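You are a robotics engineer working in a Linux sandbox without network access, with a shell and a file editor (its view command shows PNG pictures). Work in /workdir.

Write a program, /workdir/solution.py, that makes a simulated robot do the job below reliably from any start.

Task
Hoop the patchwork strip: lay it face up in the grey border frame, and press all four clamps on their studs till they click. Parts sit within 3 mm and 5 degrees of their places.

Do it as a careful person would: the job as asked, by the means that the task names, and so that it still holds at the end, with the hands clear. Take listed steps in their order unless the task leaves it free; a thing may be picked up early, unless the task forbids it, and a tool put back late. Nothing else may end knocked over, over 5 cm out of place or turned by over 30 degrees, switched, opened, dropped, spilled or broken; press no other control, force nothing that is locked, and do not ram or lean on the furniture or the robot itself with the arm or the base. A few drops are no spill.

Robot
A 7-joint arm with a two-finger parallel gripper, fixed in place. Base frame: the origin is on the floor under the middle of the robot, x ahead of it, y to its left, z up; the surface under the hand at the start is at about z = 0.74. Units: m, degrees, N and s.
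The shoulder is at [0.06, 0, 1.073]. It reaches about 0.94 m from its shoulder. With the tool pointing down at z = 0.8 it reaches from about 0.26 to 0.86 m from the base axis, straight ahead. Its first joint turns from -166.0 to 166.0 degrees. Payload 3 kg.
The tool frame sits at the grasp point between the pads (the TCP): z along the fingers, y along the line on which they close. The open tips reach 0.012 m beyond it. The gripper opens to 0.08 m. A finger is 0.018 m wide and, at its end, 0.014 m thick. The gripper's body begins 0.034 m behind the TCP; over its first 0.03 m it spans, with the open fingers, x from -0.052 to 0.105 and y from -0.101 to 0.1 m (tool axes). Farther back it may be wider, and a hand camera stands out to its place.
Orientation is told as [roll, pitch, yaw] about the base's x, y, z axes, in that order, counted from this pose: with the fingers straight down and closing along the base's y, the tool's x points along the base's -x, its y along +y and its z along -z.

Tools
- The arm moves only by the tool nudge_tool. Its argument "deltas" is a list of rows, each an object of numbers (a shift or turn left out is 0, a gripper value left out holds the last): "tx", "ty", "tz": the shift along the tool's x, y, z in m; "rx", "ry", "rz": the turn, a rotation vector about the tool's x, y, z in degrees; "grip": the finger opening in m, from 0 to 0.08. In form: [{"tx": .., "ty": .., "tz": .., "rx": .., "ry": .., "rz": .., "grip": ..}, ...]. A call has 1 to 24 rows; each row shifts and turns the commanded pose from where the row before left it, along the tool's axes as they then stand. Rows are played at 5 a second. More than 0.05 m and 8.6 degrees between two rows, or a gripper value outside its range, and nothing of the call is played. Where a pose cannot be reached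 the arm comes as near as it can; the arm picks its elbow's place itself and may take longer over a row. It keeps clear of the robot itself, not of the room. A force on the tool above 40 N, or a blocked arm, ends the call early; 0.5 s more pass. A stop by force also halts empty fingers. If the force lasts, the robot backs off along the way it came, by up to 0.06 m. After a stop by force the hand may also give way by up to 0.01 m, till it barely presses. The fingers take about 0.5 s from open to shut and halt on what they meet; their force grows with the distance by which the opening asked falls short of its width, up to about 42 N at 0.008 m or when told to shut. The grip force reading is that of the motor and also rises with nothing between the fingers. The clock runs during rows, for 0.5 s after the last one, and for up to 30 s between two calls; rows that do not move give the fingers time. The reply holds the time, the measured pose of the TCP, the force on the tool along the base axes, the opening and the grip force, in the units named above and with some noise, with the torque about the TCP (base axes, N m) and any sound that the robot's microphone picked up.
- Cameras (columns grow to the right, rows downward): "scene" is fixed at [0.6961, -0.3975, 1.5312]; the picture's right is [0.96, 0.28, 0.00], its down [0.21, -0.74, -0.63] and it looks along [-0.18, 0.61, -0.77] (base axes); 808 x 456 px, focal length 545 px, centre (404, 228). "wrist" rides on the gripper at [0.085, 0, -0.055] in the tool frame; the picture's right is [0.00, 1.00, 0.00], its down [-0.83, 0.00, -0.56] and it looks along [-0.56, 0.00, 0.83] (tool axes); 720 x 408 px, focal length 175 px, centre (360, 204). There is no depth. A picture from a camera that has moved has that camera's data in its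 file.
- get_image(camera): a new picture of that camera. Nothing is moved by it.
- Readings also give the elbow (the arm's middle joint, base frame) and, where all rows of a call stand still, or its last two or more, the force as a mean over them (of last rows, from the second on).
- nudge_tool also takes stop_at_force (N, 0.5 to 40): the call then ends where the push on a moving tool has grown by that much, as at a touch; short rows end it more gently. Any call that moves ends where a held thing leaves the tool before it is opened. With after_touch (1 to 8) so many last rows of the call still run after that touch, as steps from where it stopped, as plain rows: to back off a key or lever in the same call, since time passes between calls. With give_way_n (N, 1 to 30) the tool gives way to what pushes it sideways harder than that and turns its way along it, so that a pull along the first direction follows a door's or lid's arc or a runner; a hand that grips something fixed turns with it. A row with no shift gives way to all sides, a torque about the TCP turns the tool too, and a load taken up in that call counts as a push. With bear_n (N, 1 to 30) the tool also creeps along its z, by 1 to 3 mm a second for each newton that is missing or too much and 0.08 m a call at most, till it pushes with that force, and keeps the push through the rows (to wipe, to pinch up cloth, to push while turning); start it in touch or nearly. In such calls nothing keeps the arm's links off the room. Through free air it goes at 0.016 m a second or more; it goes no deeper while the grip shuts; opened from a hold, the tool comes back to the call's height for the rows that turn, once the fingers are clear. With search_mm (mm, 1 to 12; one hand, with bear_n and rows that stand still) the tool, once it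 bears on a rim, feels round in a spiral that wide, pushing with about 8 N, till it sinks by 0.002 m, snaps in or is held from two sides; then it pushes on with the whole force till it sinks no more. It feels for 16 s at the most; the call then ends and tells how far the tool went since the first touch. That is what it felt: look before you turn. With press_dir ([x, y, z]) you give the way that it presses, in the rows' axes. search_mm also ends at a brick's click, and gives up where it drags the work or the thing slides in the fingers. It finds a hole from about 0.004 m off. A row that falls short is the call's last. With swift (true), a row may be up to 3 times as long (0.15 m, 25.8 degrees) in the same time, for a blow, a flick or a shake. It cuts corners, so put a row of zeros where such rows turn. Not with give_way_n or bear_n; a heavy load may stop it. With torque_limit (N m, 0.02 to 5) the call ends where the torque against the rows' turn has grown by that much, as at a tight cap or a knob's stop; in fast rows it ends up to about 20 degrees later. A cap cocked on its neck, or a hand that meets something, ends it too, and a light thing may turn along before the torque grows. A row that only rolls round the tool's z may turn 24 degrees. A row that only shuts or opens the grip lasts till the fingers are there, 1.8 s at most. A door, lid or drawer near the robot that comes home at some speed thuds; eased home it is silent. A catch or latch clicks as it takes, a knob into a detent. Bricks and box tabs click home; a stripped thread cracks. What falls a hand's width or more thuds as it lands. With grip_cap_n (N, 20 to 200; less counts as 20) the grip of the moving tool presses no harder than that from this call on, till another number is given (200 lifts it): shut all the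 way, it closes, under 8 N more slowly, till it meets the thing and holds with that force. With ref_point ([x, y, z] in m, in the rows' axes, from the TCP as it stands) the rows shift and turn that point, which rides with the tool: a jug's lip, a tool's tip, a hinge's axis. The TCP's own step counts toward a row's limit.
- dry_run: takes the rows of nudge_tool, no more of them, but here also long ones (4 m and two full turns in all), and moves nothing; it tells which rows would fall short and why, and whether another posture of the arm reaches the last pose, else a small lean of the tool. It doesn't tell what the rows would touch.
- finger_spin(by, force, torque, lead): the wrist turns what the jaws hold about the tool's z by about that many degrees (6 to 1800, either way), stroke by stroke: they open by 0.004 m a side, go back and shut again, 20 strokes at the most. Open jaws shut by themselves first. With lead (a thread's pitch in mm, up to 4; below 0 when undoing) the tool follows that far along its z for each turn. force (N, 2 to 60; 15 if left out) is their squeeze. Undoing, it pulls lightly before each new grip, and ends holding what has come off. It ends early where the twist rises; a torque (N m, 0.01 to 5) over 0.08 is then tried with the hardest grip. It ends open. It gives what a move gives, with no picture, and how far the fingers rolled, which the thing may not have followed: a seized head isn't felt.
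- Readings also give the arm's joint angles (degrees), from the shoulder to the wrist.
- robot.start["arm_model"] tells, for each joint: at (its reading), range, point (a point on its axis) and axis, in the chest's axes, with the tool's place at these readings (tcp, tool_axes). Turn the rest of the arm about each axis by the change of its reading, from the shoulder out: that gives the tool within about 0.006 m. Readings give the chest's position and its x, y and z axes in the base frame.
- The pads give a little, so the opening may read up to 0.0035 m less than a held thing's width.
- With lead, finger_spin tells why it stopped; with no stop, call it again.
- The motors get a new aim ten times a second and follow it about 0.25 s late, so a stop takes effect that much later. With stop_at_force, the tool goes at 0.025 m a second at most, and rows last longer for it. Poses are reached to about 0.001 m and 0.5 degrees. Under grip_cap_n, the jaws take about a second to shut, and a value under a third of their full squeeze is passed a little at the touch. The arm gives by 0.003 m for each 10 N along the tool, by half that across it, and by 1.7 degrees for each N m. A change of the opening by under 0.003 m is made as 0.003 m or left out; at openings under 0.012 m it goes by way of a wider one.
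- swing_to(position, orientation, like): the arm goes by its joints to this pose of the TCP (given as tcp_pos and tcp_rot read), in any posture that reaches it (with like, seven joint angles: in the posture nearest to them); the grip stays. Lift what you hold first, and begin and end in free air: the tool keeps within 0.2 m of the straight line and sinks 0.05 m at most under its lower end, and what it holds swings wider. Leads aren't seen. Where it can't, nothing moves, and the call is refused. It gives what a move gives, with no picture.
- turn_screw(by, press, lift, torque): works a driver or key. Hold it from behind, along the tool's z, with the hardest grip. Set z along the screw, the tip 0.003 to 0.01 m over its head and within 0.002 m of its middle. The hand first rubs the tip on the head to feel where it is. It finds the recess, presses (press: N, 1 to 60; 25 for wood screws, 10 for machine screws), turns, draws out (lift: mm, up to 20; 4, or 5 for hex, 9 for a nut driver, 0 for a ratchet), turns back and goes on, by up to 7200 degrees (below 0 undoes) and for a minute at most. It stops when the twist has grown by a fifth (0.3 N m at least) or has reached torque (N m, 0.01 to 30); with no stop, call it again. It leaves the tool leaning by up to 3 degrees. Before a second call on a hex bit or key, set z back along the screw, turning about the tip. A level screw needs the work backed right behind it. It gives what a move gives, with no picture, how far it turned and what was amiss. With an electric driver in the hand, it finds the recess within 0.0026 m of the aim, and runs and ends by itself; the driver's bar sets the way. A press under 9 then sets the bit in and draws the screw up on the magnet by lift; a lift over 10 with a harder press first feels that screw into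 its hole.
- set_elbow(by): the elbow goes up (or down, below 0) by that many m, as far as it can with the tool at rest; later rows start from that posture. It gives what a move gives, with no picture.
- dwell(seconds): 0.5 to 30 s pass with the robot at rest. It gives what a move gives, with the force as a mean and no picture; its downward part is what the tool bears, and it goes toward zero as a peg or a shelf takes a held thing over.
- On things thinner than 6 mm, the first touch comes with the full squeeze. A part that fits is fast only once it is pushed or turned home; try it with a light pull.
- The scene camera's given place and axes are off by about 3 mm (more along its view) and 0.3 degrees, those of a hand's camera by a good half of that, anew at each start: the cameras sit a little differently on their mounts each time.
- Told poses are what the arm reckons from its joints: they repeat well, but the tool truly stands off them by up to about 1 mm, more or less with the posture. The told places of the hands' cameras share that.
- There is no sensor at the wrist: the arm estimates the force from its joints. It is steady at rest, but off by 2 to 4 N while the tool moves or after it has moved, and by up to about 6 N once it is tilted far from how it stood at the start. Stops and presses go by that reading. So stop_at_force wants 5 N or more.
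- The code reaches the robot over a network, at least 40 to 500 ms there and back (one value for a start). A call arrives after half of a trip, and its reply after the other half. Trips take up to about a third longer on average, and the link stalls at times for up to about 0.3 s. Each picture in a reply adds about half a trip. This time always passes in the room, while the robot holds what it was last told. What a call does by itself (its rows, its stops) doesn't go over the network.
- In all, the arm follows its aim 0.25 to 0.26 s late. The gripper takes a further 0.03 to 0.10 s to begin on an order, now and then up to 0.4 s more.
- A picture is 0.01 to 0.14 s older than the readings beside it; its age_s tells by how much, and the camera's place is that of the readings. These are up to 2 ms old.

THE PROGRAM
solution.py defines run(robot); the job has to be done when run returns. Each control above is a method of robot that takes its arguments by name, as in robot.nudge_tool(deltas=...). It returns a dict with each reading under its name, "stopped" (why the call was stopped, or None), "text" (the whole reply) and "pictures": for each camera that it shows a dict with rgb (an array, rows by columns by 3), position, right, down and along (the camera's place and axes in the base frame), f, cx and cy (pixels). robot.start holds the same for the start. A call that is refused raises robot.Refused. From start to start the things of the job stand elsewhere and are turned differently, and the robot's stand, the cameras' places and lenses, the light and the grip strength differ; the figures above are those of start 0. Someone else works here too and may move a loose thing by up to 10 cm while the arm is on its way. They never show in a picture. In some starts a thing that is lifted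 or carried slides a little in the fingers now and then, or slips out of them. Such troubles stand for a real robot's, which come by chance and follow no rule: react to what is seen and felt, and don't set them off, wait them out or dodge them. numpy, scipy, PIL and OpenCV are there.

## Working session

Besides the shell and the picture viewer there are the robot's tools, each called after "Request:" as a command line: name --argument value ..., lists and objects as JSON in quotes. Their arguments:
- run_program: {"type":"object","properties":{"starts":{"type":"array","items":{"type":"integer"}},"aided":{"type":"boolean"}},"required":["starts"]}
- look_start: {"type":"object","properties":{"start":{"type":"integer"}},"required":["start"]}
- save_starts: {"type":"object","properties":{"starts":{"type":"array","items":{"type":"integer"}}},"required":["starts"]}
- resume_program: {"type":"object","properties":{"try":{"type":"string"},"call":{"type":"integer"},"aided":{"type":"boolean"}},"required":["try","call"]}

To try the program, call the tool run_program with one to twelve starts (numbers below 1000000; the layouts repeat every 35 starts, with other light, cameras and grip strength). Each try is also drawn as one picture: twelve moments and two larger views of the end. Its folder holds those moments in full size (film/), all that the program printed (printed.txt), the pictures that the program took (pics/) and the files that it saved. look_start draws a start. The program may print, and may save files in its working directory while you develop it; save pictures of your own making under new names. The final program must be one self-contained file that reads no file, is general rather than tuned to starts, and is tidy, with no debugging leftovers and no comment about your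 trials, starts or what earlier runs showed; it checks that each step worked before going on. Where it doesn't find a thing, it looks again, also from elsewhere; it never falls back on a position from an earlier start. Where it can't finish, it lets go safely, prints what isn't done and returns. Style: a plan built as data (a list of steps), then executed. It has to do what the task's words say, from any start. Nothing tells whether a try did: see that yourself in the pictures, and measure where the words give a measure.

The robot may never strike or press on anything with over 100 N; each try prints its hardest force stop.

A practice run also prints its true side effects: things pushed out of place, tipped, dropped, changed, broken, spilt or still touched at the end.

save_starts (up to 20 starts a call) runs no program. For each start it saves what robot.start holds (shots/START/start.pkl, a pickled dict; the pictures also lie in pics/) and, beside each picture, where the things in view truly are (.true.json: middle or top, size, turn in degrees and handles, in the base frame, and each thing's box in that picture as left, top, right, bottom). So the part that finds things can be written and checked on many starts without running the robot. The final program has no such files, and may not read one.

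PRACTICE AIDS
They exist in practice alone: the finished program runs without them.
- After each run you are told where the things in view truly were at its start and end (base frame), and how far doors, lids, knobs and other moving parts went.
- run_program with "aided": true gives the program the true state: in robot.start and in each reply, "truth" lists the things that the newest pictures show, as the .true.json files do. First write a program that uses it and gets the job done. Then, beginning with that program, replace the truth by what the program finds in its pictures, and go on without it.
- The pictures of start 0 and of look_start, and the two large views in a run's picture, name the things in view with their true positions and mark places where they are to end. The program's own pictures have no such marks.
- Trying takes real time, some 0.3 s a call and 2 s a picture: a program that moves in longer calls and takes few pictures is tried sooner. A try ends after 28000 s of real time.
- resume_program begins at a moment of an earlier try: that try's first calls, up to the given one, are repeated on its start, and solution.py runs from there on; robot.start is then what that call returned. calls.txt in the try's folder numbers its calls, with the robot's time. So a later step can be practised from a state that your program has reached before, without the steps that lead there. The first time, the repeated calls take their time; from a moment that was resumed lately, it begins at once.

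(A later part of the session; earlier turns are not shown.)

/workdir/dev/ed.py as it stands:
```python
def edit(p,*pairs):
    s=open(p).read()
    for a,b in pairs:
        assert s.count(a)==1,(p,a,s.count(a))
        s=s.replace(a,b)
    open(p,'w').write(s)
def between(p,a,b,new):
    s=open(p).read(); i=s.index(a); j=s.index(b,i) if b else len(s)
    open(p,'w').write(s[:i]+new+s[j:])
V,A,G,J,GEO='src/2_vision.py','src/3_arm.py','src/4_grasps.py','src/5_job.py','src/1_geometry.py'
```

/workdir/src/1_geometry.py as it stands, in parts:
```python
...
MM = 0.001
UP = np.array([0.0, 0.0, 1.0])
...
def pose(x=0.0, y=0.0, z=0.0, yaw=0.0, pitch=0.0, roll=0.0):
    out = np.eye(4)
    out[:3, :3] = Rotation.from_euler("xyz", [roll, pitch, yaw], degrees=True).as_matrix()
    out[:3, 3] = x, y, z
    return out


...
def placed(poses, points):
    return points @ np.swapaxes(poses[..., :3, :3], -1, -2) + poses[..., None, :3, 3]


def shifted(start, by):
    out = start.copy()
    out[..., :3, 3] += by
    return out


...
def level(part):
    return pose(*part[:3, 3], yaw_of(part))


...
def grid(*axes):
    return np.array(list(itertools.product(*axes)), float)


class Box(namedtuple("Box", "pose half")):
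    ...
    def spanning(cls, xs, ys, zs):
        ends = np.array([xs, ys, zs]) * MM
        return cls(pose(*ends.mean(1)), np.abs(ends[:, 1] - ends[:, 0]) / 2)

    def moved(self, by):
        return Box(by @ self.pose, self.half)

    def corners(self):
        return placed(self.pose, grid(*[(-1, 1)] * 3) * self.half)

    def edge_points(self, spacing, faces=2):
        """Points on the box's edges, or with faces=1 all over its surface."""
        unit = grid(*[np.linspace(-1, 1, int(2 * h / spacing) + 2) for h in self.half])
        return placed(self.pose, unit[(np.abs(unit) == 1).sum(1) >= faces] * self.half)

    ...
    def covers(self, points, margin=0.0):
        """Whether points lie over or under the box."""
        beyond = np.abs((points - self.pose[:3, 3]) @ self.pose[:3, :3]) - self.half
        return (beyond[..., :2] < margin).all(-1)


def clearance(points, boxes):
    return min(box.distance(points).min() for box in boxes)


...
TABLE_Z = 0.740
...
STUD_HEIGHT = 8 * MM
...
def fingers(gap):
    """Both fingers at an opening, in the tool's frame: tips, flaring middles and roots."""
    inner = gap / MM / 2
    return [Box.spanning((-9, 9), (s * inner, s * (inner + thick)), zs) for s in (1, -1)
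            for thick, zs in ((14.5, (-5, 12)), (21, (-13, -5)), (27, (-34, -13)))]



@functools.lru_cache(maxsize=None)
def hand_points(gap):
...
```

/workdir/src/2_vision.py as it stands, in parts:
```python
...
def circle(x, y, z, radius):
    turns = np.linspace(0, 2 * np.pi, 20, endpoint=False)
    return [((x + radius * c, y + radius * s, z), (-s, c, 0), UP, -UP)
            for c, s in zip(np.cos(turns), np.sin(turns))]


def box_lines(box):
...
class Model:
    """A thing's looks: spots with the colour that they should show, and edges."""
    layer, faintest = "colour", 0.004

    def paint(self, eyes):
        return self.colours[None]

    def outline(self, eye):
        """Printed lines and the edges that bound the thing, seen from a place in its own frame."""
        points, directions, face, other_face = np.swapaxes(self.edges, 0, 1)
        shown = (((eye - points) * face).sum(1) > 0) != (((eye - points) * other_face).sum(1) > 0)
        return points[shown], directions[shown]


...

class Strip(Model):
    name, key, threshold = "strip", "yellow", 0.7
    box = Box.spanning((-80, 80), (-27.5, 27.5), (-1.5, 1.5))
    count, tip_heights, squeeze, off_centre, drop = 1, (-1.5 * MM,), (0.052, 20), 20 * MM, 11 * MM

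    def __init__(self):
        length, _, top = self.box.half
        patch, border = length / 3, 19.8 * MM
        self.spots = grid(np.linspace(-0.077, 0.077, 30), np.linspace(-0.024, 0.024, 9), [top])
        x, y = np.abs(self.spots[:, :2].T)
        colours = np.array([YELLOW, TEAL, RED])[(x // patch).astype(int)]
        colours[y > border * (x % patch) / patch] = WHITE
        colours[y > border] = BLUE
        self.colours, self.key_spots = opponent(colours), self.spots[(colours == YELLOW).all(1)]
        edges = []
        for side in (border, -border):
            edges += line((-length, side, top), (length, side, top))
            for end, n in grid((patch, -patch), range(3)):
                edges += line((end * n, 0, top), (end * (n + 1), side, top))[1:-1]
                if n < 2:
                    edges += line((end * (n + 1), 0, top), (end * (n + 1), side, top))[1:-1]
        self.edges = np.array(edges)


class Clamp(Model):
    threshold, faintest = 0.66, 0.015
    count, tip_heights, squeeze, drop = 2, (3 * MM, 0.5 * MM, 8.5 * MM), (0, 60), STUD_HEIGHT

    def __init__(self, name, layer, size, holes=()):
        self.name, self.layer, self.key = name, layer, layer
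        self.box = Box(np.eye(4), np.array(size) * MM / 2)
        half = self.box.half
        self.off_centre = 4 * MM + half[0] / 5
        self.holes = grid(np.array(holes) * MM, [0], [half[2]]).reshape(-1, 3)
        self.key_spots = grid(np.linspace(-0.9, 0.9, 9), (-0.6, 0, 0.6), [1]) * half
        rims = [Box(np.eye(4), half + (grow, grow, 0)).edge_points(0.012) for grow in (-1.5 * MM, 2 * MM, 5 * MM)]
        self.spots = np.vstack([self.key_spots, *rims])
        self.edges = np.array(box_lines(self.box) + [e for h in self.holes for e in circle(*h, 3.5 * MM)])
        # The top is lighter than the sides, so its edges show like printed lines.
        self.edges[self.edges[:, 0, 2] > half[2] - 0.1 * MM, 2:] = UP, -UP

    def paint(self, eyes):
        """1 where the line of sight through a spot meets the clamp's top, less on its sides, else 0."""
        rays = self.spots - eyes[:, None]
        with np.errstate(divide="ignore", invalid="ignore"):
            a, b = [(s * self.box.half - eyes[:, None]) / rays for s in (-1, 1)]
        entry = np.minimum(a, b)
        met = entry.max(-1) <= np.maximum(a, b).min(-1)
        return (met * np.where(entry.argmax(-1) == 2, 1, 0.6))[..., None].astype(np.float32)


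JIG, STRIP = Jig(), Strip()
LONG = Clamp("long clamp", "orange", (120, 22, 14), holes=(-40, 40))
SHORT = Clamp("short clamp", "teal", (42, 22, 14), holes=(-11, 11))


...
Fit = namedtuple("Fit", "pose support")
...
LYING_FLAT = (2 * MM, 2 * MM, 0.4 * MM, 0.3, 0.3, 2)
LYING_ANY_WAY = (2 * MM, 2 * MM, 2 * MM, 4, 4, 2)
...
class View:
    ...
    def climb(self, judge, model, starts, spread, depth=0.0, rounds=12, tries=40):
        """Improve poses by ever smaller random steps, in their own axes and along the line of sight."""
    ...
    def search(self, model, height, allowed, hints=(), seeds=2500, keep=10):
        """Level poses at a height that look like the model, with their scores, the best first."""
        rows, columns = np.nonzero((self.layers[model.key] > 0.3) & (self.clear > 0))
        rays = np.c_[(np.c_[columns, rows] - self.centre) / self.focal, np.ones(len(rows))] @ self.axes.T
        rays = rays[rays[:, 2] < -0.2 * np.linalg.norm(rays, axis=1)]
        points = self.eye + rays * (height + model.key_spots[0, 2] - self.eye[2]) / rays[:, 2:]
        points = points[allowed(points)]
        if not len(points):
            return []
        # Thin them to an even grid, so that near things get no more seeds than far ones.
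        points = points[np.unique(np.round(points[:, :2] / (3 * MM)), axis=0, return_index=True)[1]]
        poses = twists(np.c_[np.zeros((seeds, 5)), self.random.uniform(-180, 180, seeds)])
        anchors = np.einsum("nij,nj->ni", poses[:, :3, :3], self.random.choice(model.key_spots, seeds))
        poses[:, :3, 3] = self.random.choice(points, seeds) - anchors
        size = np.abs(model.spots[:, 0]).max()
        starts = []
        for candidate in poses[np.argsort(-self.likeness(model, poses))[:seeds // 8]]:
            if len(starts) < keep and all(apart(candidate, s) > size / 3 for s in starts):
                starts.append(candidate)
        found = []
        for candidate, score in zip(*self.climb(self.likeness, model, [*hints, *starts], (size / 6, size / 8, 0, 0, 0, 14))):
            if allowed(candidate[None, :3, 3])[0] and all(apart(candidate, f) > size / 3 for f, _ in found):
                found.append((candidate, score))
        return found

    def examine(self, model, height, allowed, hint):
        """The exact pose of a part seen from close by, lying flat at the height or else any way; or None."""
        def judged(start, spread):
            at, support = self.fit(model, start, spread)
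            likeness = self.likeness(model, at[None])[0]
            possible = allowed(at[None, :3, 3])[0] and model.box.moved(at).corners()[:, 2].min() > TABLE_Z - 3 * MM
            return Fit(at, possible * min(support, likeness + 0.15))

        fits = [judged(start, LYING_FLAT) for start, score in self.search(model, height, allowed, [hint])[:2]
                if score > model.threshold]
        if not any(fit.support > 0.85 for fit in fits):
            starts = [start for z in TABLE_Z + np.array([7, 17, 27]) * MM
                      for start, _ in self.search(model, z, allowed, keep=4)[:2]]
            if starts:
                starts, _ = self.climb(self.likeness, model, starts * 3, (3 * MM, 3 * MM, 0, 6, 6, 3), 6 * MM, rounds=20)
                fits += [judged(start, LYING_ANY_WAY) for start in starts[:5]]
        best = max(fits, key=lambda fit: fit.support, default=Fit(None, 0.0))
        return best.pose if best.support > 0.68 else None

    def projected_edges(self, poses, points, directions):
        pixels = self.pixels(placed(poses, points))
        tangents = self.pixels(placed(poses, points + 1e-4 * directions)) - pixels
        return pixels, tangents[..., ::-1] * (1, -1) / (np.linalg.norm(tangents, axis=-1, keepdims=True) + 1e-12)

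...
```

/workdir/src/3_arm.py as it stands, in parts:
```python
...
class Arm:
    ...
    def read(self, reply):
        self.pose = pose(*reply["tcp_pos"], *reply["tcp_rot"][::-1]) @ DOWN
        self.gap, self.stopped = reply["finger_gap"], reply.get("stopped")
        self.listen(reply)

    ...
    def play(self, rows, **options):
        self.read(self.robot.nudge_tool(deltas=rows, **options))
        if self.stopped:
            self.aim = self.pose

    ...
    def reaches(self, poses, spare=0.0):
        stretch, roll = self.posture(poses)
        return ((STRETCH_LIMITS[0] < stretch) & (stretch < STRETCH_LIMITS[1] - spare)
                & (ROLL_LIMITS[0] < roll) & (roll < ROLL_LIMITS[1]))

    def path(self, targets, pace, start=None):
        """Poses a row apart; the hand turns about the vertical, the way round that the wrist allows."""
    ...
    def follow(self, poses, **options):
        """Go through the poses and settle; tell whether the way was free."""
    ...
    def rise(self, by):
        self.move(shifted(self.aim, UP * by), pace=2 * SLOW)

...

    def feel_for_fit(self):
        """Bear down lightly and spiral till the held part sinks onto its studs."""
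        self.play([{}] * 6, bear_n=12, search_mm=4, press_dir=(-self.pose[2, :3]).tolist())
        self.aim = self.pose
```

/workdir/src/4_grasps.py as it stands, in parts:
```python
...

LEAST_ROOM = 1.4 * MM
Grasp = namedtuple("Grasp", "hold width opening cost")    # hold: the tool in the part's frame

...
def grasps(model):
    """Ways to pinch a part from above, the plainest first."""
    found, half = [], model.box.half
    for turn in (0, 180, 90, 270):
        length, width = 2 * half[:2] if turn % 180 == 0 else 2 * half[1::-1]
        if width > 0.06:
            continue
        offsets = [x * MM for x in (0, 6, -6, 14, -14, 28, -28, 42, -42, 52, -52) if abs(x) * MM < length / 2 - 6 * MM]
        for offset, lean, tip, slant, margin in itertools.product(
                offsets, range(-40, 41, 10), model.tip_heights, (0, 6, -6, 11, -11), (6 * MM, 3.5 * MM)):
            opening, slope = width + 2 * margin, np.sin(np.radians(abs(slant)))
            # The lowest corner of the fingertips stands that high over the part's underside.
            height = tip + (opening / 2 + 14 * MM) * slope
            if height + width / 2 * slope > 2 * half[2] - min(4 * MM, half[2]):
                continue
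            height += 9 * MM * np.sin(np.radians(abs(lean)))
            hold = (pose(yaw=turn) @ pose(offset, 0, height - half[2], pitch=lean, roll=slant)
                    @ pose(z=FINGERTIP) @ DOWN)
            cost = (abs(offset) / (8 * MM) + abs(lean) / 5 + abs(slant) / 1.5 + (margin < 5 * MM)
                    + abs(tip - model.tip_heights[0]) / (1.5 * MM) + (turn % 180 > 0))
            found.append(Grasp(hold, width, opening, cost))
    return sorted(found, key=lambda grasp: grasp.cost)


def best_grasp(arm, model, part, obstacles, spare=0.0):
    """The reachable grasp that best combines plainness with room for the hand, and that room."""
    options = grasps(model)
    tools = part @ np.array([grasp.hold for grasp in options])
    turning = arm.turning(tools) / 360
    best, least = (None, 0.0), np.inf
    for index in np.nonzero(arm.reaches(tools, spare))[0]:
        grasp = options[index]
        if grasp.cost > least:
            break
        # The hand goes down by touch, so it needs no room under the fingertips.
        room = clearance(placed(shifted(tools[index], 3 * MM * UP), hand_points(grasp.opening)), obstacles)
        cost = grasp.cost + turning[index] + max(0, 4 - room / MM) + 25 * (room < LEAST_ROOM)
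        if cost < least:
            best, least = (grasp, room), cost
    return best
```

```bash
cd /workdir; for s in 59 61 63 60 64; do echo "== $s"; awk '/INJECTED/{f=1} f{print; n++} n>22{exit}' runs/015_start$s/log.txt | grep -v 'search \(long\|short\)' | cut -c1-200; done
```

```text
== 59
!!!!! 34.2 INJECTED drop of strip at (13.6,1.3,30.8) y-0.2 t0.5
lay the strip in the frame: INJECTED drop of strip at (13.6,1.3,30.8) y-0.2 t0.5
35.5 recover/release/grip n2 [200] [0.6639, 0.2751, 0.7888] [0.5, 0.0, 90.1] e[0.6, 0.4, 0.2]/0.1 F[0.5, 0.1, -1.4] g0.0633/0.0 
37.8 release/rise/move/follow n7  [0.6632, 0.2756, 0.8333] [0.5, 0.1, 90.1] e[-0.1, 0.9, -0.3]/0.2 F[-2.0, 0.4, -1.5] g0.0633/0.2 
   grasp c0.0 room-0.0 off0 z-1.5 lean0 sl0 w55/67 stretch 0.589
39.5 approach/travel/move/follow n3  [0.6624, 0.2892, 0.8218] [-0.2, 0.0, 90.1] e[-0.6, 0.1, -0.2]/0.3 F[-0.2, 0.2, -0.6] g0.0633/0.0 
40.8 lay/approach/grip n2 [200] [0.6624, 0.2892, 0.8218] [-0.2, 0.0, 90.1] e[-0.6, 0.1, -0.2]/0.3 F[-0.2, 0.1, -0.5] g0.0675/0.0 
   pic6 search strip 0.73(662.7,280.8,766.5) y90.2 t0.0
   pic6 search strip 0.93(663.0,287.5,758.0) y-89.6 t0.0
   pic6 approach/measure/examine/judged strip (662.8,288.3,756.8) y-89.7 t0.2 sup 1.00 moved [-0.7, -0.1, -1.2, 0.0, -0.2, -0.1]
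   grasp c0.0 room-1.3 off0 z-1.5 lean0 sl0 w55/67 stretch 0.589
44.0 approach/travel/move/follow n3  [0.6624, 0.2891, 0.8208] [-0.2, 0.0, 90.1] e[-0.4, 0.8, 0.0]/0.3 F[-0.2, 0.6, -0.2] g0.0675/0.0 
47.8 approach/drag/touch/grip n2 [20] [0.6628, 0.2886, 0.8207] [0.1, 0.3, 90.1] e[-0.0, 0.2, -0.1]/0.2 F[-0.7, 1.0, -0.8] g0.0/1.5 
49.3 touch/travel/move/follow n3  [0.6622, 0.2886, 0.7905] [0.0, 0.0, 90.1] e[-0.6, 0.3, 0.2]/0.2 F[-0.2, 0.6, 1.5] g0.0/1.7 
52.0 drag/touch/lower/follow n14 [5] [0.6624, 0.2888, 0.7716] [0.0, 0.0, 90.1] e[-0.4, 0.5, 6.3]/0.2 F[0.3, -0.5, 1.1] g0.0/2.3 TOUCH9
54.7 lay/approach/drag/follow n18 [20] [0.6629, 0.3036, 0.7716] [-0.1, 0.0, 90.1] e[0.1, -44.7, 3.0]/0.2 F[-0.2, -2.5, -0.7] g0.0/0.1 stopped in row 8: the force on the tool passed its limit at 40 N (
56.7 drag/rise/move/follow n6  [0.663, 0.3034, 0.806] [-0.1, 0.0, 90.1] e[0.1, -0.2, -0.6]/0.0 F[0.2, 0.5, -0.2] g0.0/0.2 
   grasp c6.5 room2.5 off-52 z-1.5 lean0 sl0 w55/67 stretch 0.644
58.9 approach/travel/move/follow n5  [0.663, 0.4004, 0.82] [-0.1, 0.0, 90.1] e[0.4, 0.1, -0.6]/0.3 F[-0.4, -0.7, 0.0] g0.0/0.0 
60.5 lay/approach/grip n2 [200] [0.6632, 0.4002, 0.8201] [-0.1, 0.0, 90.1] e[0.6, -0.1, -0.5]/0.3 F[-0.3, -0.9, 0.0] g0.0669/0.0 
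   pic7 search strip 0.65(663.7,288.9,766.5) y90.2 t0.0
== 61
!!!!! 26.2 INJECTED drop of strip at (-0.4,19.4,30.0) y-179.9 t0.2
lay the strip in the frame: INJECTED drop of strip at (-0.4,19.4,30.0) y-179.9 t0.2
27.4 recover/release/grip n2 [200] [0.6322, 0.0869, 0.788] [-0.2, 0.1, -89.8] e[-0.8, 0.4, -0.3]/0.3 F[-0.4, -1.0, 0.1] g0.0634/0.1 
29.4 release/rise/move/follow n7  [0.6322, 0.0872, 0.8327] [-0.2, 0.1, -89.8] e[-0.8, 0.7, -0.6]/0.3 F[-0.3, -1.8, 0.1] g0.0634/0.1 
   grasp c0.0 room-0.0 off0 z-1.5 lean0 sl0 w55/67 stretch 0.501
31.0 approach/travel/move/follow n3  [0.6309, 0.087, 0.8224] [-0.2, 0.1, -89.8] e[-1.0, 0.2, 0.4]/0.2 F[-0.3, -0.5, -0.1] g0.0634/0.0 
32.0 lay/approach/grip n2 [200] [0.6309, 0.087, 0.8223] [-0.2, 0.1, -89.8] e[-0.7, 0.2, 0.3]/0.2 F[-0.3, -0.3, -0.2] g0.0673/0.0 
   pic6 search strip 0.89(631.7,88.4,766.5) y-90.1 t0.0
   pic6 search strip 0.89(631.0,83.8,758.0) y-90.5 t0.0
   pic6 approach/measure/examine/judged strip (631.8,85.2,759.3) y-89.9 t0.2 sup 0.66 moved [-1.4, 0.8, 1.3, 0.2, 0.0, 0.6]
   pic6 search strip 0.72(631.9,77.2,747.0) y-89.7 t0.0
   pic6 search strip 0.88(631.2,83.2,757.0) y89.2 t0.0
   pic6 search strip 0.89(631.8,89.0,767.0) y89.8 t0.0
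   pic6 approach/measure/examine/judged strip (631.3,87.0,764.0) y90.1 t15.7 sup 1.00 moved [0.4, -0.1, 0.5, 0.2, 0.1, 0.1]
   pic6 approach/measure/examine/judged strip (631.3,87.0,764.0) y90.1 t15.7 sup 1.00 moved [0.5, -0.2, 0.5, -0.4, 0.1, 0.1]
   pic6 approach/measure/examine/judged strip (631.3,87.0,764.0) y-89.9 t15.7 sup 1.00 moved [-0.2, 0.0, 0.2, 0.4, -0.0, 0.2]
   pic6 approach/measure/examine/judged strip (631.3,87.0,764.0) y-89.9 t15.7 sup 1.00 moved [-0.1, 0.1, 0.1, 1.9, -0.2, 0.3]
   pic6 approach/measure/examine/judged strip (631.3,87.0,764.0) y90.1 t15.7 sup 1.00 moved [-0.2, 0.0, -0.3, -2.1, 0.4, 0.4]
   grasp c0.0 room-4.3 off0 z-1.5 lean0 sl0 w55/67 stretch 0.453
36.2 approach/travel/move/follow n5  [0.6281, 0.0869, 0.8279] [15.6, 0.1, -89.8] e[-0.8, -0.1, 0.3]/0.2 F[0.4, -1.3, 0.9] g0.0673/0.0 
39.6 approach/drag/touch/grip n2 [20] [0.6281, 0.0869, 0.8279] [15.6, 0.1, -89.8] e[-0.8, -0.1, 0.3]/0.2 F[0.6, -1.3, 0.9] g0.0/30.6 
== 63
!!!!! 30.3 INJECTED drop of strip at (1.2,18.9,31.3) y179.9 t0.2
lay the strip in the frame: INJECTED drop of strip at (1.2,18.9,31.3) y179.9 t0.2
31.6 recover/release/grip n2 [200] [0.6316, 0.0863, 0.7893] [0.1, -0.2, -89.9] e[0.5, -0.7, 0.5]/0.1 F[0.2, -0.4, 0.2] g0.0633/0.1 
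33.8 release/rise/move/follow n7  [0.6314, 0.0863, 0.8342] [0.1, -0.2, -89.9] e[0.3, -0.7, 0.4]/0.1 F[-1.3, 0.3, -0.1] g0.0633/0.1 
   grasp c0.0 room-0.0 off0 z-1.5 lean0 sl0 w55/67 stretch 0.500
35.5 approach/travel/move/follow n3  [0.6326, 0.0861, 0.8226] [0.1, -0.2, -89.9] e[0.7, -0.6, 0.6]/0.2 F[-1.0, 0.8, 2.4] g0.0633/0.0 
36.6 lay/approach/grip n2 [200] [0.6326, 0.0862, 0.8215] [0.1, -0.3, -89.9] e[0.7, -0.5, -0.5]/0.3 F[-0.7, 0.7, 2.8] g0.0673/0.1 
   pic6 search strip 0.88(631.7,88.5,766.5) y90.2 t0.0
   pic6 search strip 0.89(631.0,82.9,758.0) y-90.6 t0.0
   pic6 approach/measure/examine/judged strip (631.6,84.9,759.2) y-89.8 t0.2 sup 0.64 moved [-1.9, 0.6, 1.2, 0.2, 0.0, 0.8]
   pic6 search strip 0.71(631.4,76.0,747.0) y-89.8 t0.0
   pic6 search strip 0.88(630.9,82.6,757.0) y89.2 t0.0
   pic6 search strip 0.88(631.7,88.6,767.0) y-90.1 t0.0
   pic6 approach/measure/examine/judged strip (631.1,86.7,764.1) y90.2 t15.7 sup 1.00 moved [-0.0, 0.2, -0.5, -0.6, 0.7, 0.3]
   pic6 approach/measure/examine/judged strip (631.1,86.7,764.1) y-89.8 t15.7 sup 1.00 moved [-0.1, 0.1, 0.0, 0.8, -0.3, 0.2]
   pic6 approach/measure/examine/judged strip (631.1,86.7,764.1) y-89.8 t15.7 sup 1.00 moved [-0.5, 0.1, 0.4, 0.2, -0.4, 0.1]
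   pic6 approach/measure/examine/judged strip (631.1,86.7,764.1) y-89.8 t15.6 sup 1.00 moved [-0.0, 0.0, -0.1, 2.5, -0.4, 0.4]
   pic6 approach/measure/examine/judged strip (631.1,86.7,764.0) y-89.8 t15.6 sup 1.00 moved [-0.6, 0.2, 0.8, 3.2, 0.2, 0.4]
   grasp c0.0 room-4.2 off0 z-1.5 lean0 sl0 w55/67 stretch 0.453
41.2 approach/travel/move/follow n5  [0.6295, 0.086, 0.8282] [15.8, -0.2, -89.7] e[0.8, -0.7, 0.5]/0.2 F[-1.3, 0.9, 0.7] g0.0673/0.0 
45.4 approach/drag/touch/grip n2 [20] [0.6295, 0.086, 0.8282] [15.7, -0.2, -89.7] e[0.6, -0.7, 0.4]/0.2 F[-1.5, 1.0, 0.9] g0.0/3.0 
== 60
!!!!! 26.6 INJECTED drop of strip at (14.5,55.3,30.7) y-0.0 t0.1
lay the strip in the frame: INJECTED drop of strip at (14.5,55.3,30.7) y-0.0 t0.1
27.7 recover/release/grip n2 [200] [0.7184, 0.2724, 0.7887] [-0.1, -0.1, 89.6] e[-0.5, -0.5, 0.0]/0.0 F[-0.4, 1.7, 0.1] g0.0633/0.0 
29.8 release/rise/move/follow n7  [0.719, 0.2728, 0.8337] [-0.1, -0.1, 89.6] e[0.1, -0.1, 0.0]/0.0 F[0.6, 1.8, -1.1] g0.0633/0.1 
   grasp c0.0 room-0.0 off0 z-1.5 lean0 sl0 w55/67 stretch 0.639
31.5 approach/travel/move/follow n3  [0.7186, 0.287, 0.8219] [-0.1, -0.1, 89.6] e[-0.5, 0.1, -0.1]/0.2 F[-1.3, 0.2, -0.4] g0.0633/0.0 
32.6 lay/approach/grip n2 [200] [0.7186, 0.2869, 0.8219] [-0.1, -0.1, 89.6] e[-0.5, -0.0, -0.1]/0.2 F[-1.2, 0.2, -0.4] g0.0672/0.0 
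   pic6 search strip 0.62(717.7,284.4,766.5) y-90.5 t0.0
   pic6 search strip 0.85(719.2,288.2,758.0) y89.2 t0.0
   pic6 approach/measure/examine/judged strip (719.2,287.8,756.7) y88.9 t0.3 sup 0.36 moved [-0.3, -0.1, -1.3, 0.3, -0.1, -0.3]
   pic6 search strip 0.79(720.4,296.5,747.0) y89.1 t0.0
   pic6 search strip 0.85(719.2,288.2,757.0) y88.9 t0.0
   pic6 search strip 0.60(716.8,284.4,767.0) y-90.3 t0.0
   pic6 approach/measure/examine/judged strip (719.5,286.9,759.9) y89.5 t20.9 sup 1.00 moved [-0.7, 0.1, 0.5, 0.2, -0.4, 0.1]
   pic6 approach/measure/examine/judged strip (719.5,286.9,759.9) y-90.5 t20.9 sup 1.00 moved [0.5, -0.2, 0.5, -0.5, 0.3, 0.1]
   pic6 approach/measure/examine/judged strip (719.5,286.9,759.9) y-90.5 t20.8 sup 1.00 moved [0.8, -0.3, 0.9, -1.5, 0.1, 0.0]
   pic6 approach/measure/examine/judged strip (719.5,286.9,759.9) y-90.5 t20.8 sup 1.00 moved [0.4, -0.1, 0.2, -2.3, 0.4, 0.5]
   pic6 approach/measure/examine/judged strip (719.5,286.9,759.9) y89.5 t20.9 sup 1.00 moved [-0.1, -0.0, -0.3, 3.1, -0.4, 0.3]
   grasp c0.8 room-4.3 off-6 z-1.5 lean0 sl0 w55/67 stretch 0.710
37.0 approach/travel/move/follow n5  [0.7223, 0.2808, 0.8232] [20.7, 0.1, 89.6] e[-0.4, -0.0, -0.1]/0.2 F[0.1, 0.4, -1.1] g0.0672/0.0 
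!!!!! 37.0 the strip is out of reach
== 64
!!!!! 26.0 INJECTED drop of strip at (0.0,50.4,30.5) y-0.1 t0.1
lay the strip in the frame: INJECTED drop of strip at (0.0,50.4,30.5) y-0.1 t0.1
27.0 recover/release/grip n2 [200] [0.6628, 0.1869, 0.7885] [-0.1, 0.0, 89.8] e[-0.1, -0.1, -0.1]/0.0 F[2.3, -0.5, 0.0] g0.0632/0.1 
28.9 release/rise/move/follow n7  [0.6623, 0.1874, 0.8341] [-0.1, 0.0, 89.8] e[-0.6, 0.4, 0.5]/0.0 F[0.3, 0.1, 0.1] g0.0632/0.0 
   grasp c0.0 room-0.0 off0 z-1.5 lean0 sl0 w55/67 stretch 0.552
30.5 approach/travel/move/follow n3  [0.6615, 0.1873, 0.8221] [-0.1, 0.0, 89.8] e[-0.7, 0.4, 0.1]/0.2 F[1.2, 1.8, -0.6] g0.0632/0.1 
31.4 lay/approach/grip n2 [200] [0.6615, 0.1873, 0.8221] [-0.1, 0.0, 89.8] e[-0.7, 0.4, 0.1]/0.2 F[1.2, 1.8, -0.6] g0.0672/0.0 
   pic6 search strip 0.55(666.8,184.1,766.5) y89.5 t0.0
   pic6 search strip 0.79(665.5,187.8,758.0) y-90.0 t0.0
   pic6 approach/measure/examine/judged strip (665.4,187.1,756.6) y-90.0 t0.3 sup 0.24 moved [0.8, -0.2, -1.4, -0.2, -0.2, -0.0]
   pic6 search strip 0.75(666.3,198.4,747.0) y88.4 t0.0
   pic6 search strip 0.80(665.8,188.2,757.0) y-90.1 t0.0
   pic6 search strip 0.54(666.7,183.6,767.0) y-90.4 t0.0
   pic6 approach/measure/examine/judged strip (666.2,186.8,760.6) y-90.1 t22.0 sup 1.00 moved [0.8, -0.3, 0.5, 0.6, 0.4, 0.1]
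   pic6 approach/measure/examine/judged strip (666.2,186.8,760.6) y89.9 t22.0 sup 1.00 moved [-1.1, 0.4, 0.9, -0.2, -0.1, 0.1]
   pic6 approach/measure/examine/judged strip (666.2,186.8,760.6) y89.9 t22.0 sup 1.00 moved [-1.0, 0.4, 1.1, 0.5, 0.0, -0.0]
   pic6 approach/measure/examine/judged strip (666.2,186.8,760.6) y-90.1 t22.0 sup 1.00 moved [0.3, -0.1, -0.0, -1.4, 0.2, 0.1]
   pic6 approach/measure/examine/judged strip (666.2,186.8,760.6) y-90.1 t22.0 sup 1.00 moved [0.4, -0.3, 0.4, -2.3, 0.3, 0.4]
   grasp c0.0 room-4.4 off0 z-1.5 lean0 sl0 w55/67 stretch 0.635
35.7 approach/travel/move/follow n5  [0.6691, 0.187, 0.8238] [22.2, 0.1, 89.9] e[-0.5, 0.2, -0.1]/0.2 F[-1.9, -0.7, -0.4] g0.0672/0.0 
!!!!! 35.7 the strip is out of reach
```

```bash
cd /workdir; mkdir -p old; cp -r src old/src_015; cat > /tmp/e1.py <<'EOF'
exec(open('dev/ed.py').read())
edit(GEO,("(27, (-34, -13)))]\n\n\n\n","(27, (-34, -13)))]\n\n\n"))
edit(V,
("""    return [((x + radius * c, y + radius * s, z), (-s, c, 0), UP, -UP)
""","""    return [((x + radius * c, y + radius * s, z), (-s, c, 0), UP, 0 * UP)
"""),
("""    name, key, threshold = "strip", "yellow", 0.7
    box = Box.spanning((-80, 80), (-27.5, 27.5), (-1.5, 1.5))
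    count, tip_heights, squeeze, off_centre, drop = 1, (-1.5 * MM,), (0.052, 20), 20 * MM, 11 * MM

    def __init__(self):
""","""    name, count, key, threshold = "strip", 1, "yellow", 0.7
    box = Box.spanning((-80, 80), (-27.5, 27.5), (-1.5, 1.5))
    handling = Handling(tip_heights=(-1.5 * MM,), opening=0.052, force=20, off_centre=20 * MM, descent=11 * MM)

    def __init__(self):
        self.shapes = (self,)
"""),
("""class Strip(Model):
""","""# How a part is taken: the fingertips' heights over its underside (the best first), the grip asked for,
# how far from its middle it may be held to be seated, and how far it then goes down past the studs.
Handling = namedtuple("Handling", "tip_heights opening force off_centre descent")


class Strip(Model):
"""),
("""    \"\"\"A thing's looks: spots with the colour that they should show, and edges.\"\"\"
    layer, faintest = "colour", 0.004
""","""    \"\"\"A thing's looks: spots with the colour that they should show, and edges.

    It is sought where the picture's key layer responds, and found where the likeness passes the threshold.
    \"\"\"
    layer, faintest = "colour", 0.004
"""))
between(V,"class Clamp(Model):","    def paint(self, eyes):\n        \"\"\"1 where",'''class Clamp(Model):
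    """A clamp lying flat; its shapes are that and the same clamp lying on its side."""
    count, threshold, faintest = 2, 0.66, 0.015

    def __init__(self, name, layer, length, hole, flat=None):
        self.name, self.layer, self.key = name, layer, layer
        turn = pose(roll=90 if flat else 0)[:3, :3]
        half = np.abs(turn @ (length, 22 * MM, 14 * MM)) / 2
        self.box = Box(np.eye(4), half)
        self.handling = Handling(tip_heights=(3 * MM, 0.5 * MM, 2 * half[2] - 5.5 * MM), opening=0, force=60,
                                 off_centre=4 * MM + length / 10, descent=STUD_HEIGHT)
        self.key_spots = grid(np.linspace(-0.9, 0.9, 9), (-0.6, 0, 0.6), [1]) * half
        rims = [Box(np.eye(4), half + (grow, grow, 0)).edge_points(0.012) for grow in (-1.5 * MM, 2 * MM, 5 * MM)]
        self.spots = np.vstack([self.key_spots, *rims])
        holes = np.array([edge for x in (hole, -hole) for edge in circle(x, 0, 7 * MM, 3.5 * MM)]) @ turn.T
        self.edges = np.r_[box_lines(self.box), holes, holes * (1, -1, -1)]
        # The top is lighter than the sides, so its edges show like printed lines.
        self.edges[self.edges[:, 0, 2] > half[2] - 0.1 * MM, 2:] = UP, -UP
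        self.shapes = (flat, self) if flat else (self, Clamp(f"{name} on its side", layer, length, hole, self))

''')
edit(V,("""LONG = Clamp("long clamp", "orange", (120, 22, 14), holes=(-40, 40))
SHORT = Clamp("short clamp", "teal", (42, 22, 14), holes=(-11, 11))
""",'''LONG = Clamp("long clamp", "orange", length=120 * MM, hole=40 * MM)
SHORT = Clamp("short clamp", "teal", length=42 * MM, hole=11 * MM)


class Part(namedtuple("Part", "model pose")):
    @property
    def kind(self):
        return self.model.shapes[0]

    @property
    def box(self):
        return self.model.box.moved(self.pose)

    def is_same(self, other):
        return self.kind is other.kind and self.box.covers(other.pose[:3, 3], 9 * MM)
'''))
between(V,"    def examine(self","    def projected_edges",'''    def examine(self, model, hint, allowed):
        """The best exact fit of a part seen from close by, lying flat at the hint's height or else any way."""
        def judged(start, spread):
            at, support = self.fit(model, start, spread)
            likeness = self.likeness(model, at[None])[0]
            possible = allowed(at[None, :3, 3])[0] and model.box.moved(at).corners()[:, 2].min() > TABLE_Z - 3 * MM
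            return Fit(at, possible * min(support, likeness + 0.15))

        fits = [judged(start, LYING_FLAT) for start, score in self.search(model, hint[2, 3], allowed, [hint])[:2]
                if score > model.threshold]
        if not any(fit.support > 0.85 for fit in fits):
            starts = [start for z in TABLE_Z + np.array([7, 17, 27]) * MM
                      for start, _ in self.search(model, z, allowed, keep=4)[:2]]
            if starts:
                spread = (3 * MM, 3 * MM, 0, 6, 6, 3)
                starts, _ = self.climb(self.likeness, model, starts * 3, spread, depth=6 * MM, rounds=20)
                fits += [judged(start, LYING_ANY_WAY) for start in starts[:5]]
        return max(fits, key=lambda fit: fit.support, default=Fit(None, 0.0))

    def locate(self, expected, allowed):
        """The part that is expected about there, in the shape that fits best; or None."""
        found, needed = None, 0.68
        for model in sorted(expected.model.shapes, key=lambda shape: shape is not expected.model):
            if needed < 0.85:
                hint = shifted(level(expected.pose), UP * (model.box.half - expected.model.box.half))
                fit = self.examine(model, hint, allowed)
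                if fit.support > needed:
                    found, needed = Part(model, fit.pose), fit.support
        return found

''')
edit(V,("""        found = []
        for candidate, score in zip(*self.climb(self.likeness, model, [*hints, *starts], (size / 6, size / 8, 0, 0, 0, 14))):
""","""        found, spread = [], (size / 6, size / 8, 0, 0, 0, 14)
        for candidate, score in zip(*self.climb(self.likeness, model, [*hints, *starts], spread)):
"""))
edit(A,("""    def feel_for_fit(self):
        \"\"\"Bear down lightly and spiral till the held part sinks onto its studs.\"\"\"
        self.play([{}] * 6, bear_n=12, search_mm=4, press_dir=(-self.pose[2, :3]).tolist())
        self.aim = self.pose
""","""    def bear(self, force, poses, **options):
        \"\"\"Keep up a downward push on the way through the poses.\"\"\"
        self.follow(poses, bear_n=force, press_dir=(-self.pose[2, :3]).tolist(), **options)
        self.aim = self.pose

    def slide(self, *targets, pace):
        \"\"\"Take along what lies under the fingertips, and let it go.\"\"\"
        self.bear(7, self.path(targets, pace), stop_at_force=18)
        self.rise(35 * MM)

    def feel_for_fit(self):
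        \"\"\"Spiral till the held part sinks onto its studs.\"\"\"
        self.bear(12, [self.aim] * 4, search_mm=4)
"""))
edit(G,("""    found, half = [], model.box.half
""","""    found, half, tip_heights = [], model.box.half, model.handling.tip_heights
"""),("range(-40, 41, 10), model.tip_heights,","range(-40, 41, 10), tip_heights,"),("abs(tip - model.tip_heights[0])","abs(tip - tip_heights[0])"),
("def best_grasp(arm, model, part, obstacles, spare=0.0):","def best_grasp(arm, part, obstacles):"),
("""    options = grasps(model)
    tools = part @ np""","""    options = grasps(part.model)
    tools = part.pose @ np"""),
("np.nonzero(arm.reaches(tools, spare))[0]","np.nonzero(arm.reaches(tools) & (np.abs(tools[:, 2, 1]) < MOST_SLANT))[0]"),
("LEAST_ROOM = 1.4 * MM\n","LEAST_ROOM, MOST_SLANT = 1.4 * MM, np.sin(np.radians(24))\n"),
("    return best\n",'''    return best


def finger_room(part, obstacles):
    """The most room that the fingertips find on both sides of a part, anywhere along it."""
    half = part.model.box.half
    tips = Box(np.eye(4), np.array([9 * MM, half[1] + 18 * MM, 0])).edge_points(4 * MM)
    return max(clearance(placed(part.pose @ pose(along * half[0]), tips), obstacles)
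               for along in np.linspace(-0.65, 0.65, 5))
'''))
EOF
python /tmp/e1.py; tail -c 300 src/4_grasps.py; grep -n "def fingers" -A12 src/1_geometry.py
```

```text
sides of a part, anywhere along it."""
    half = part.model.box.half
    tips = Box(np.eye(4), np.array([9 * MM, half[1] + 18 * MM, 0])).edge_points(4 * MM)
    return max(clearance(placed(part.pose @ pose(along * half[0]), tips), obstacles)
               for along in np.linspace(-0.65, 0.65, 5))
140:def fingers(gap):
141-    """Both fingers at an opening, in the tool's frame: tips, flaring middles and roots."""
142-    inner = gap / MM / 2
143-    return [Box.spanning((-9, 9), (s * inner, s * (inner + thick)), zs) for s in (1, -1)
144-            for thick, zs in ((14.5, (-5, 12)), (21, (-13, -5)), (27, (-34, -13)))]
145-
146-
147-@functools.lru_cache(maxsize=None)
148-def hand_points(gap):
149-    return np.vstack([box.edge_points(5 * MM, faces=1 if box.pose[2, 3] > 0 else 2) for box in fingers(gap)]
150-                     + [box.edge_points(20 * MM) for box in HAND_BULK])
```

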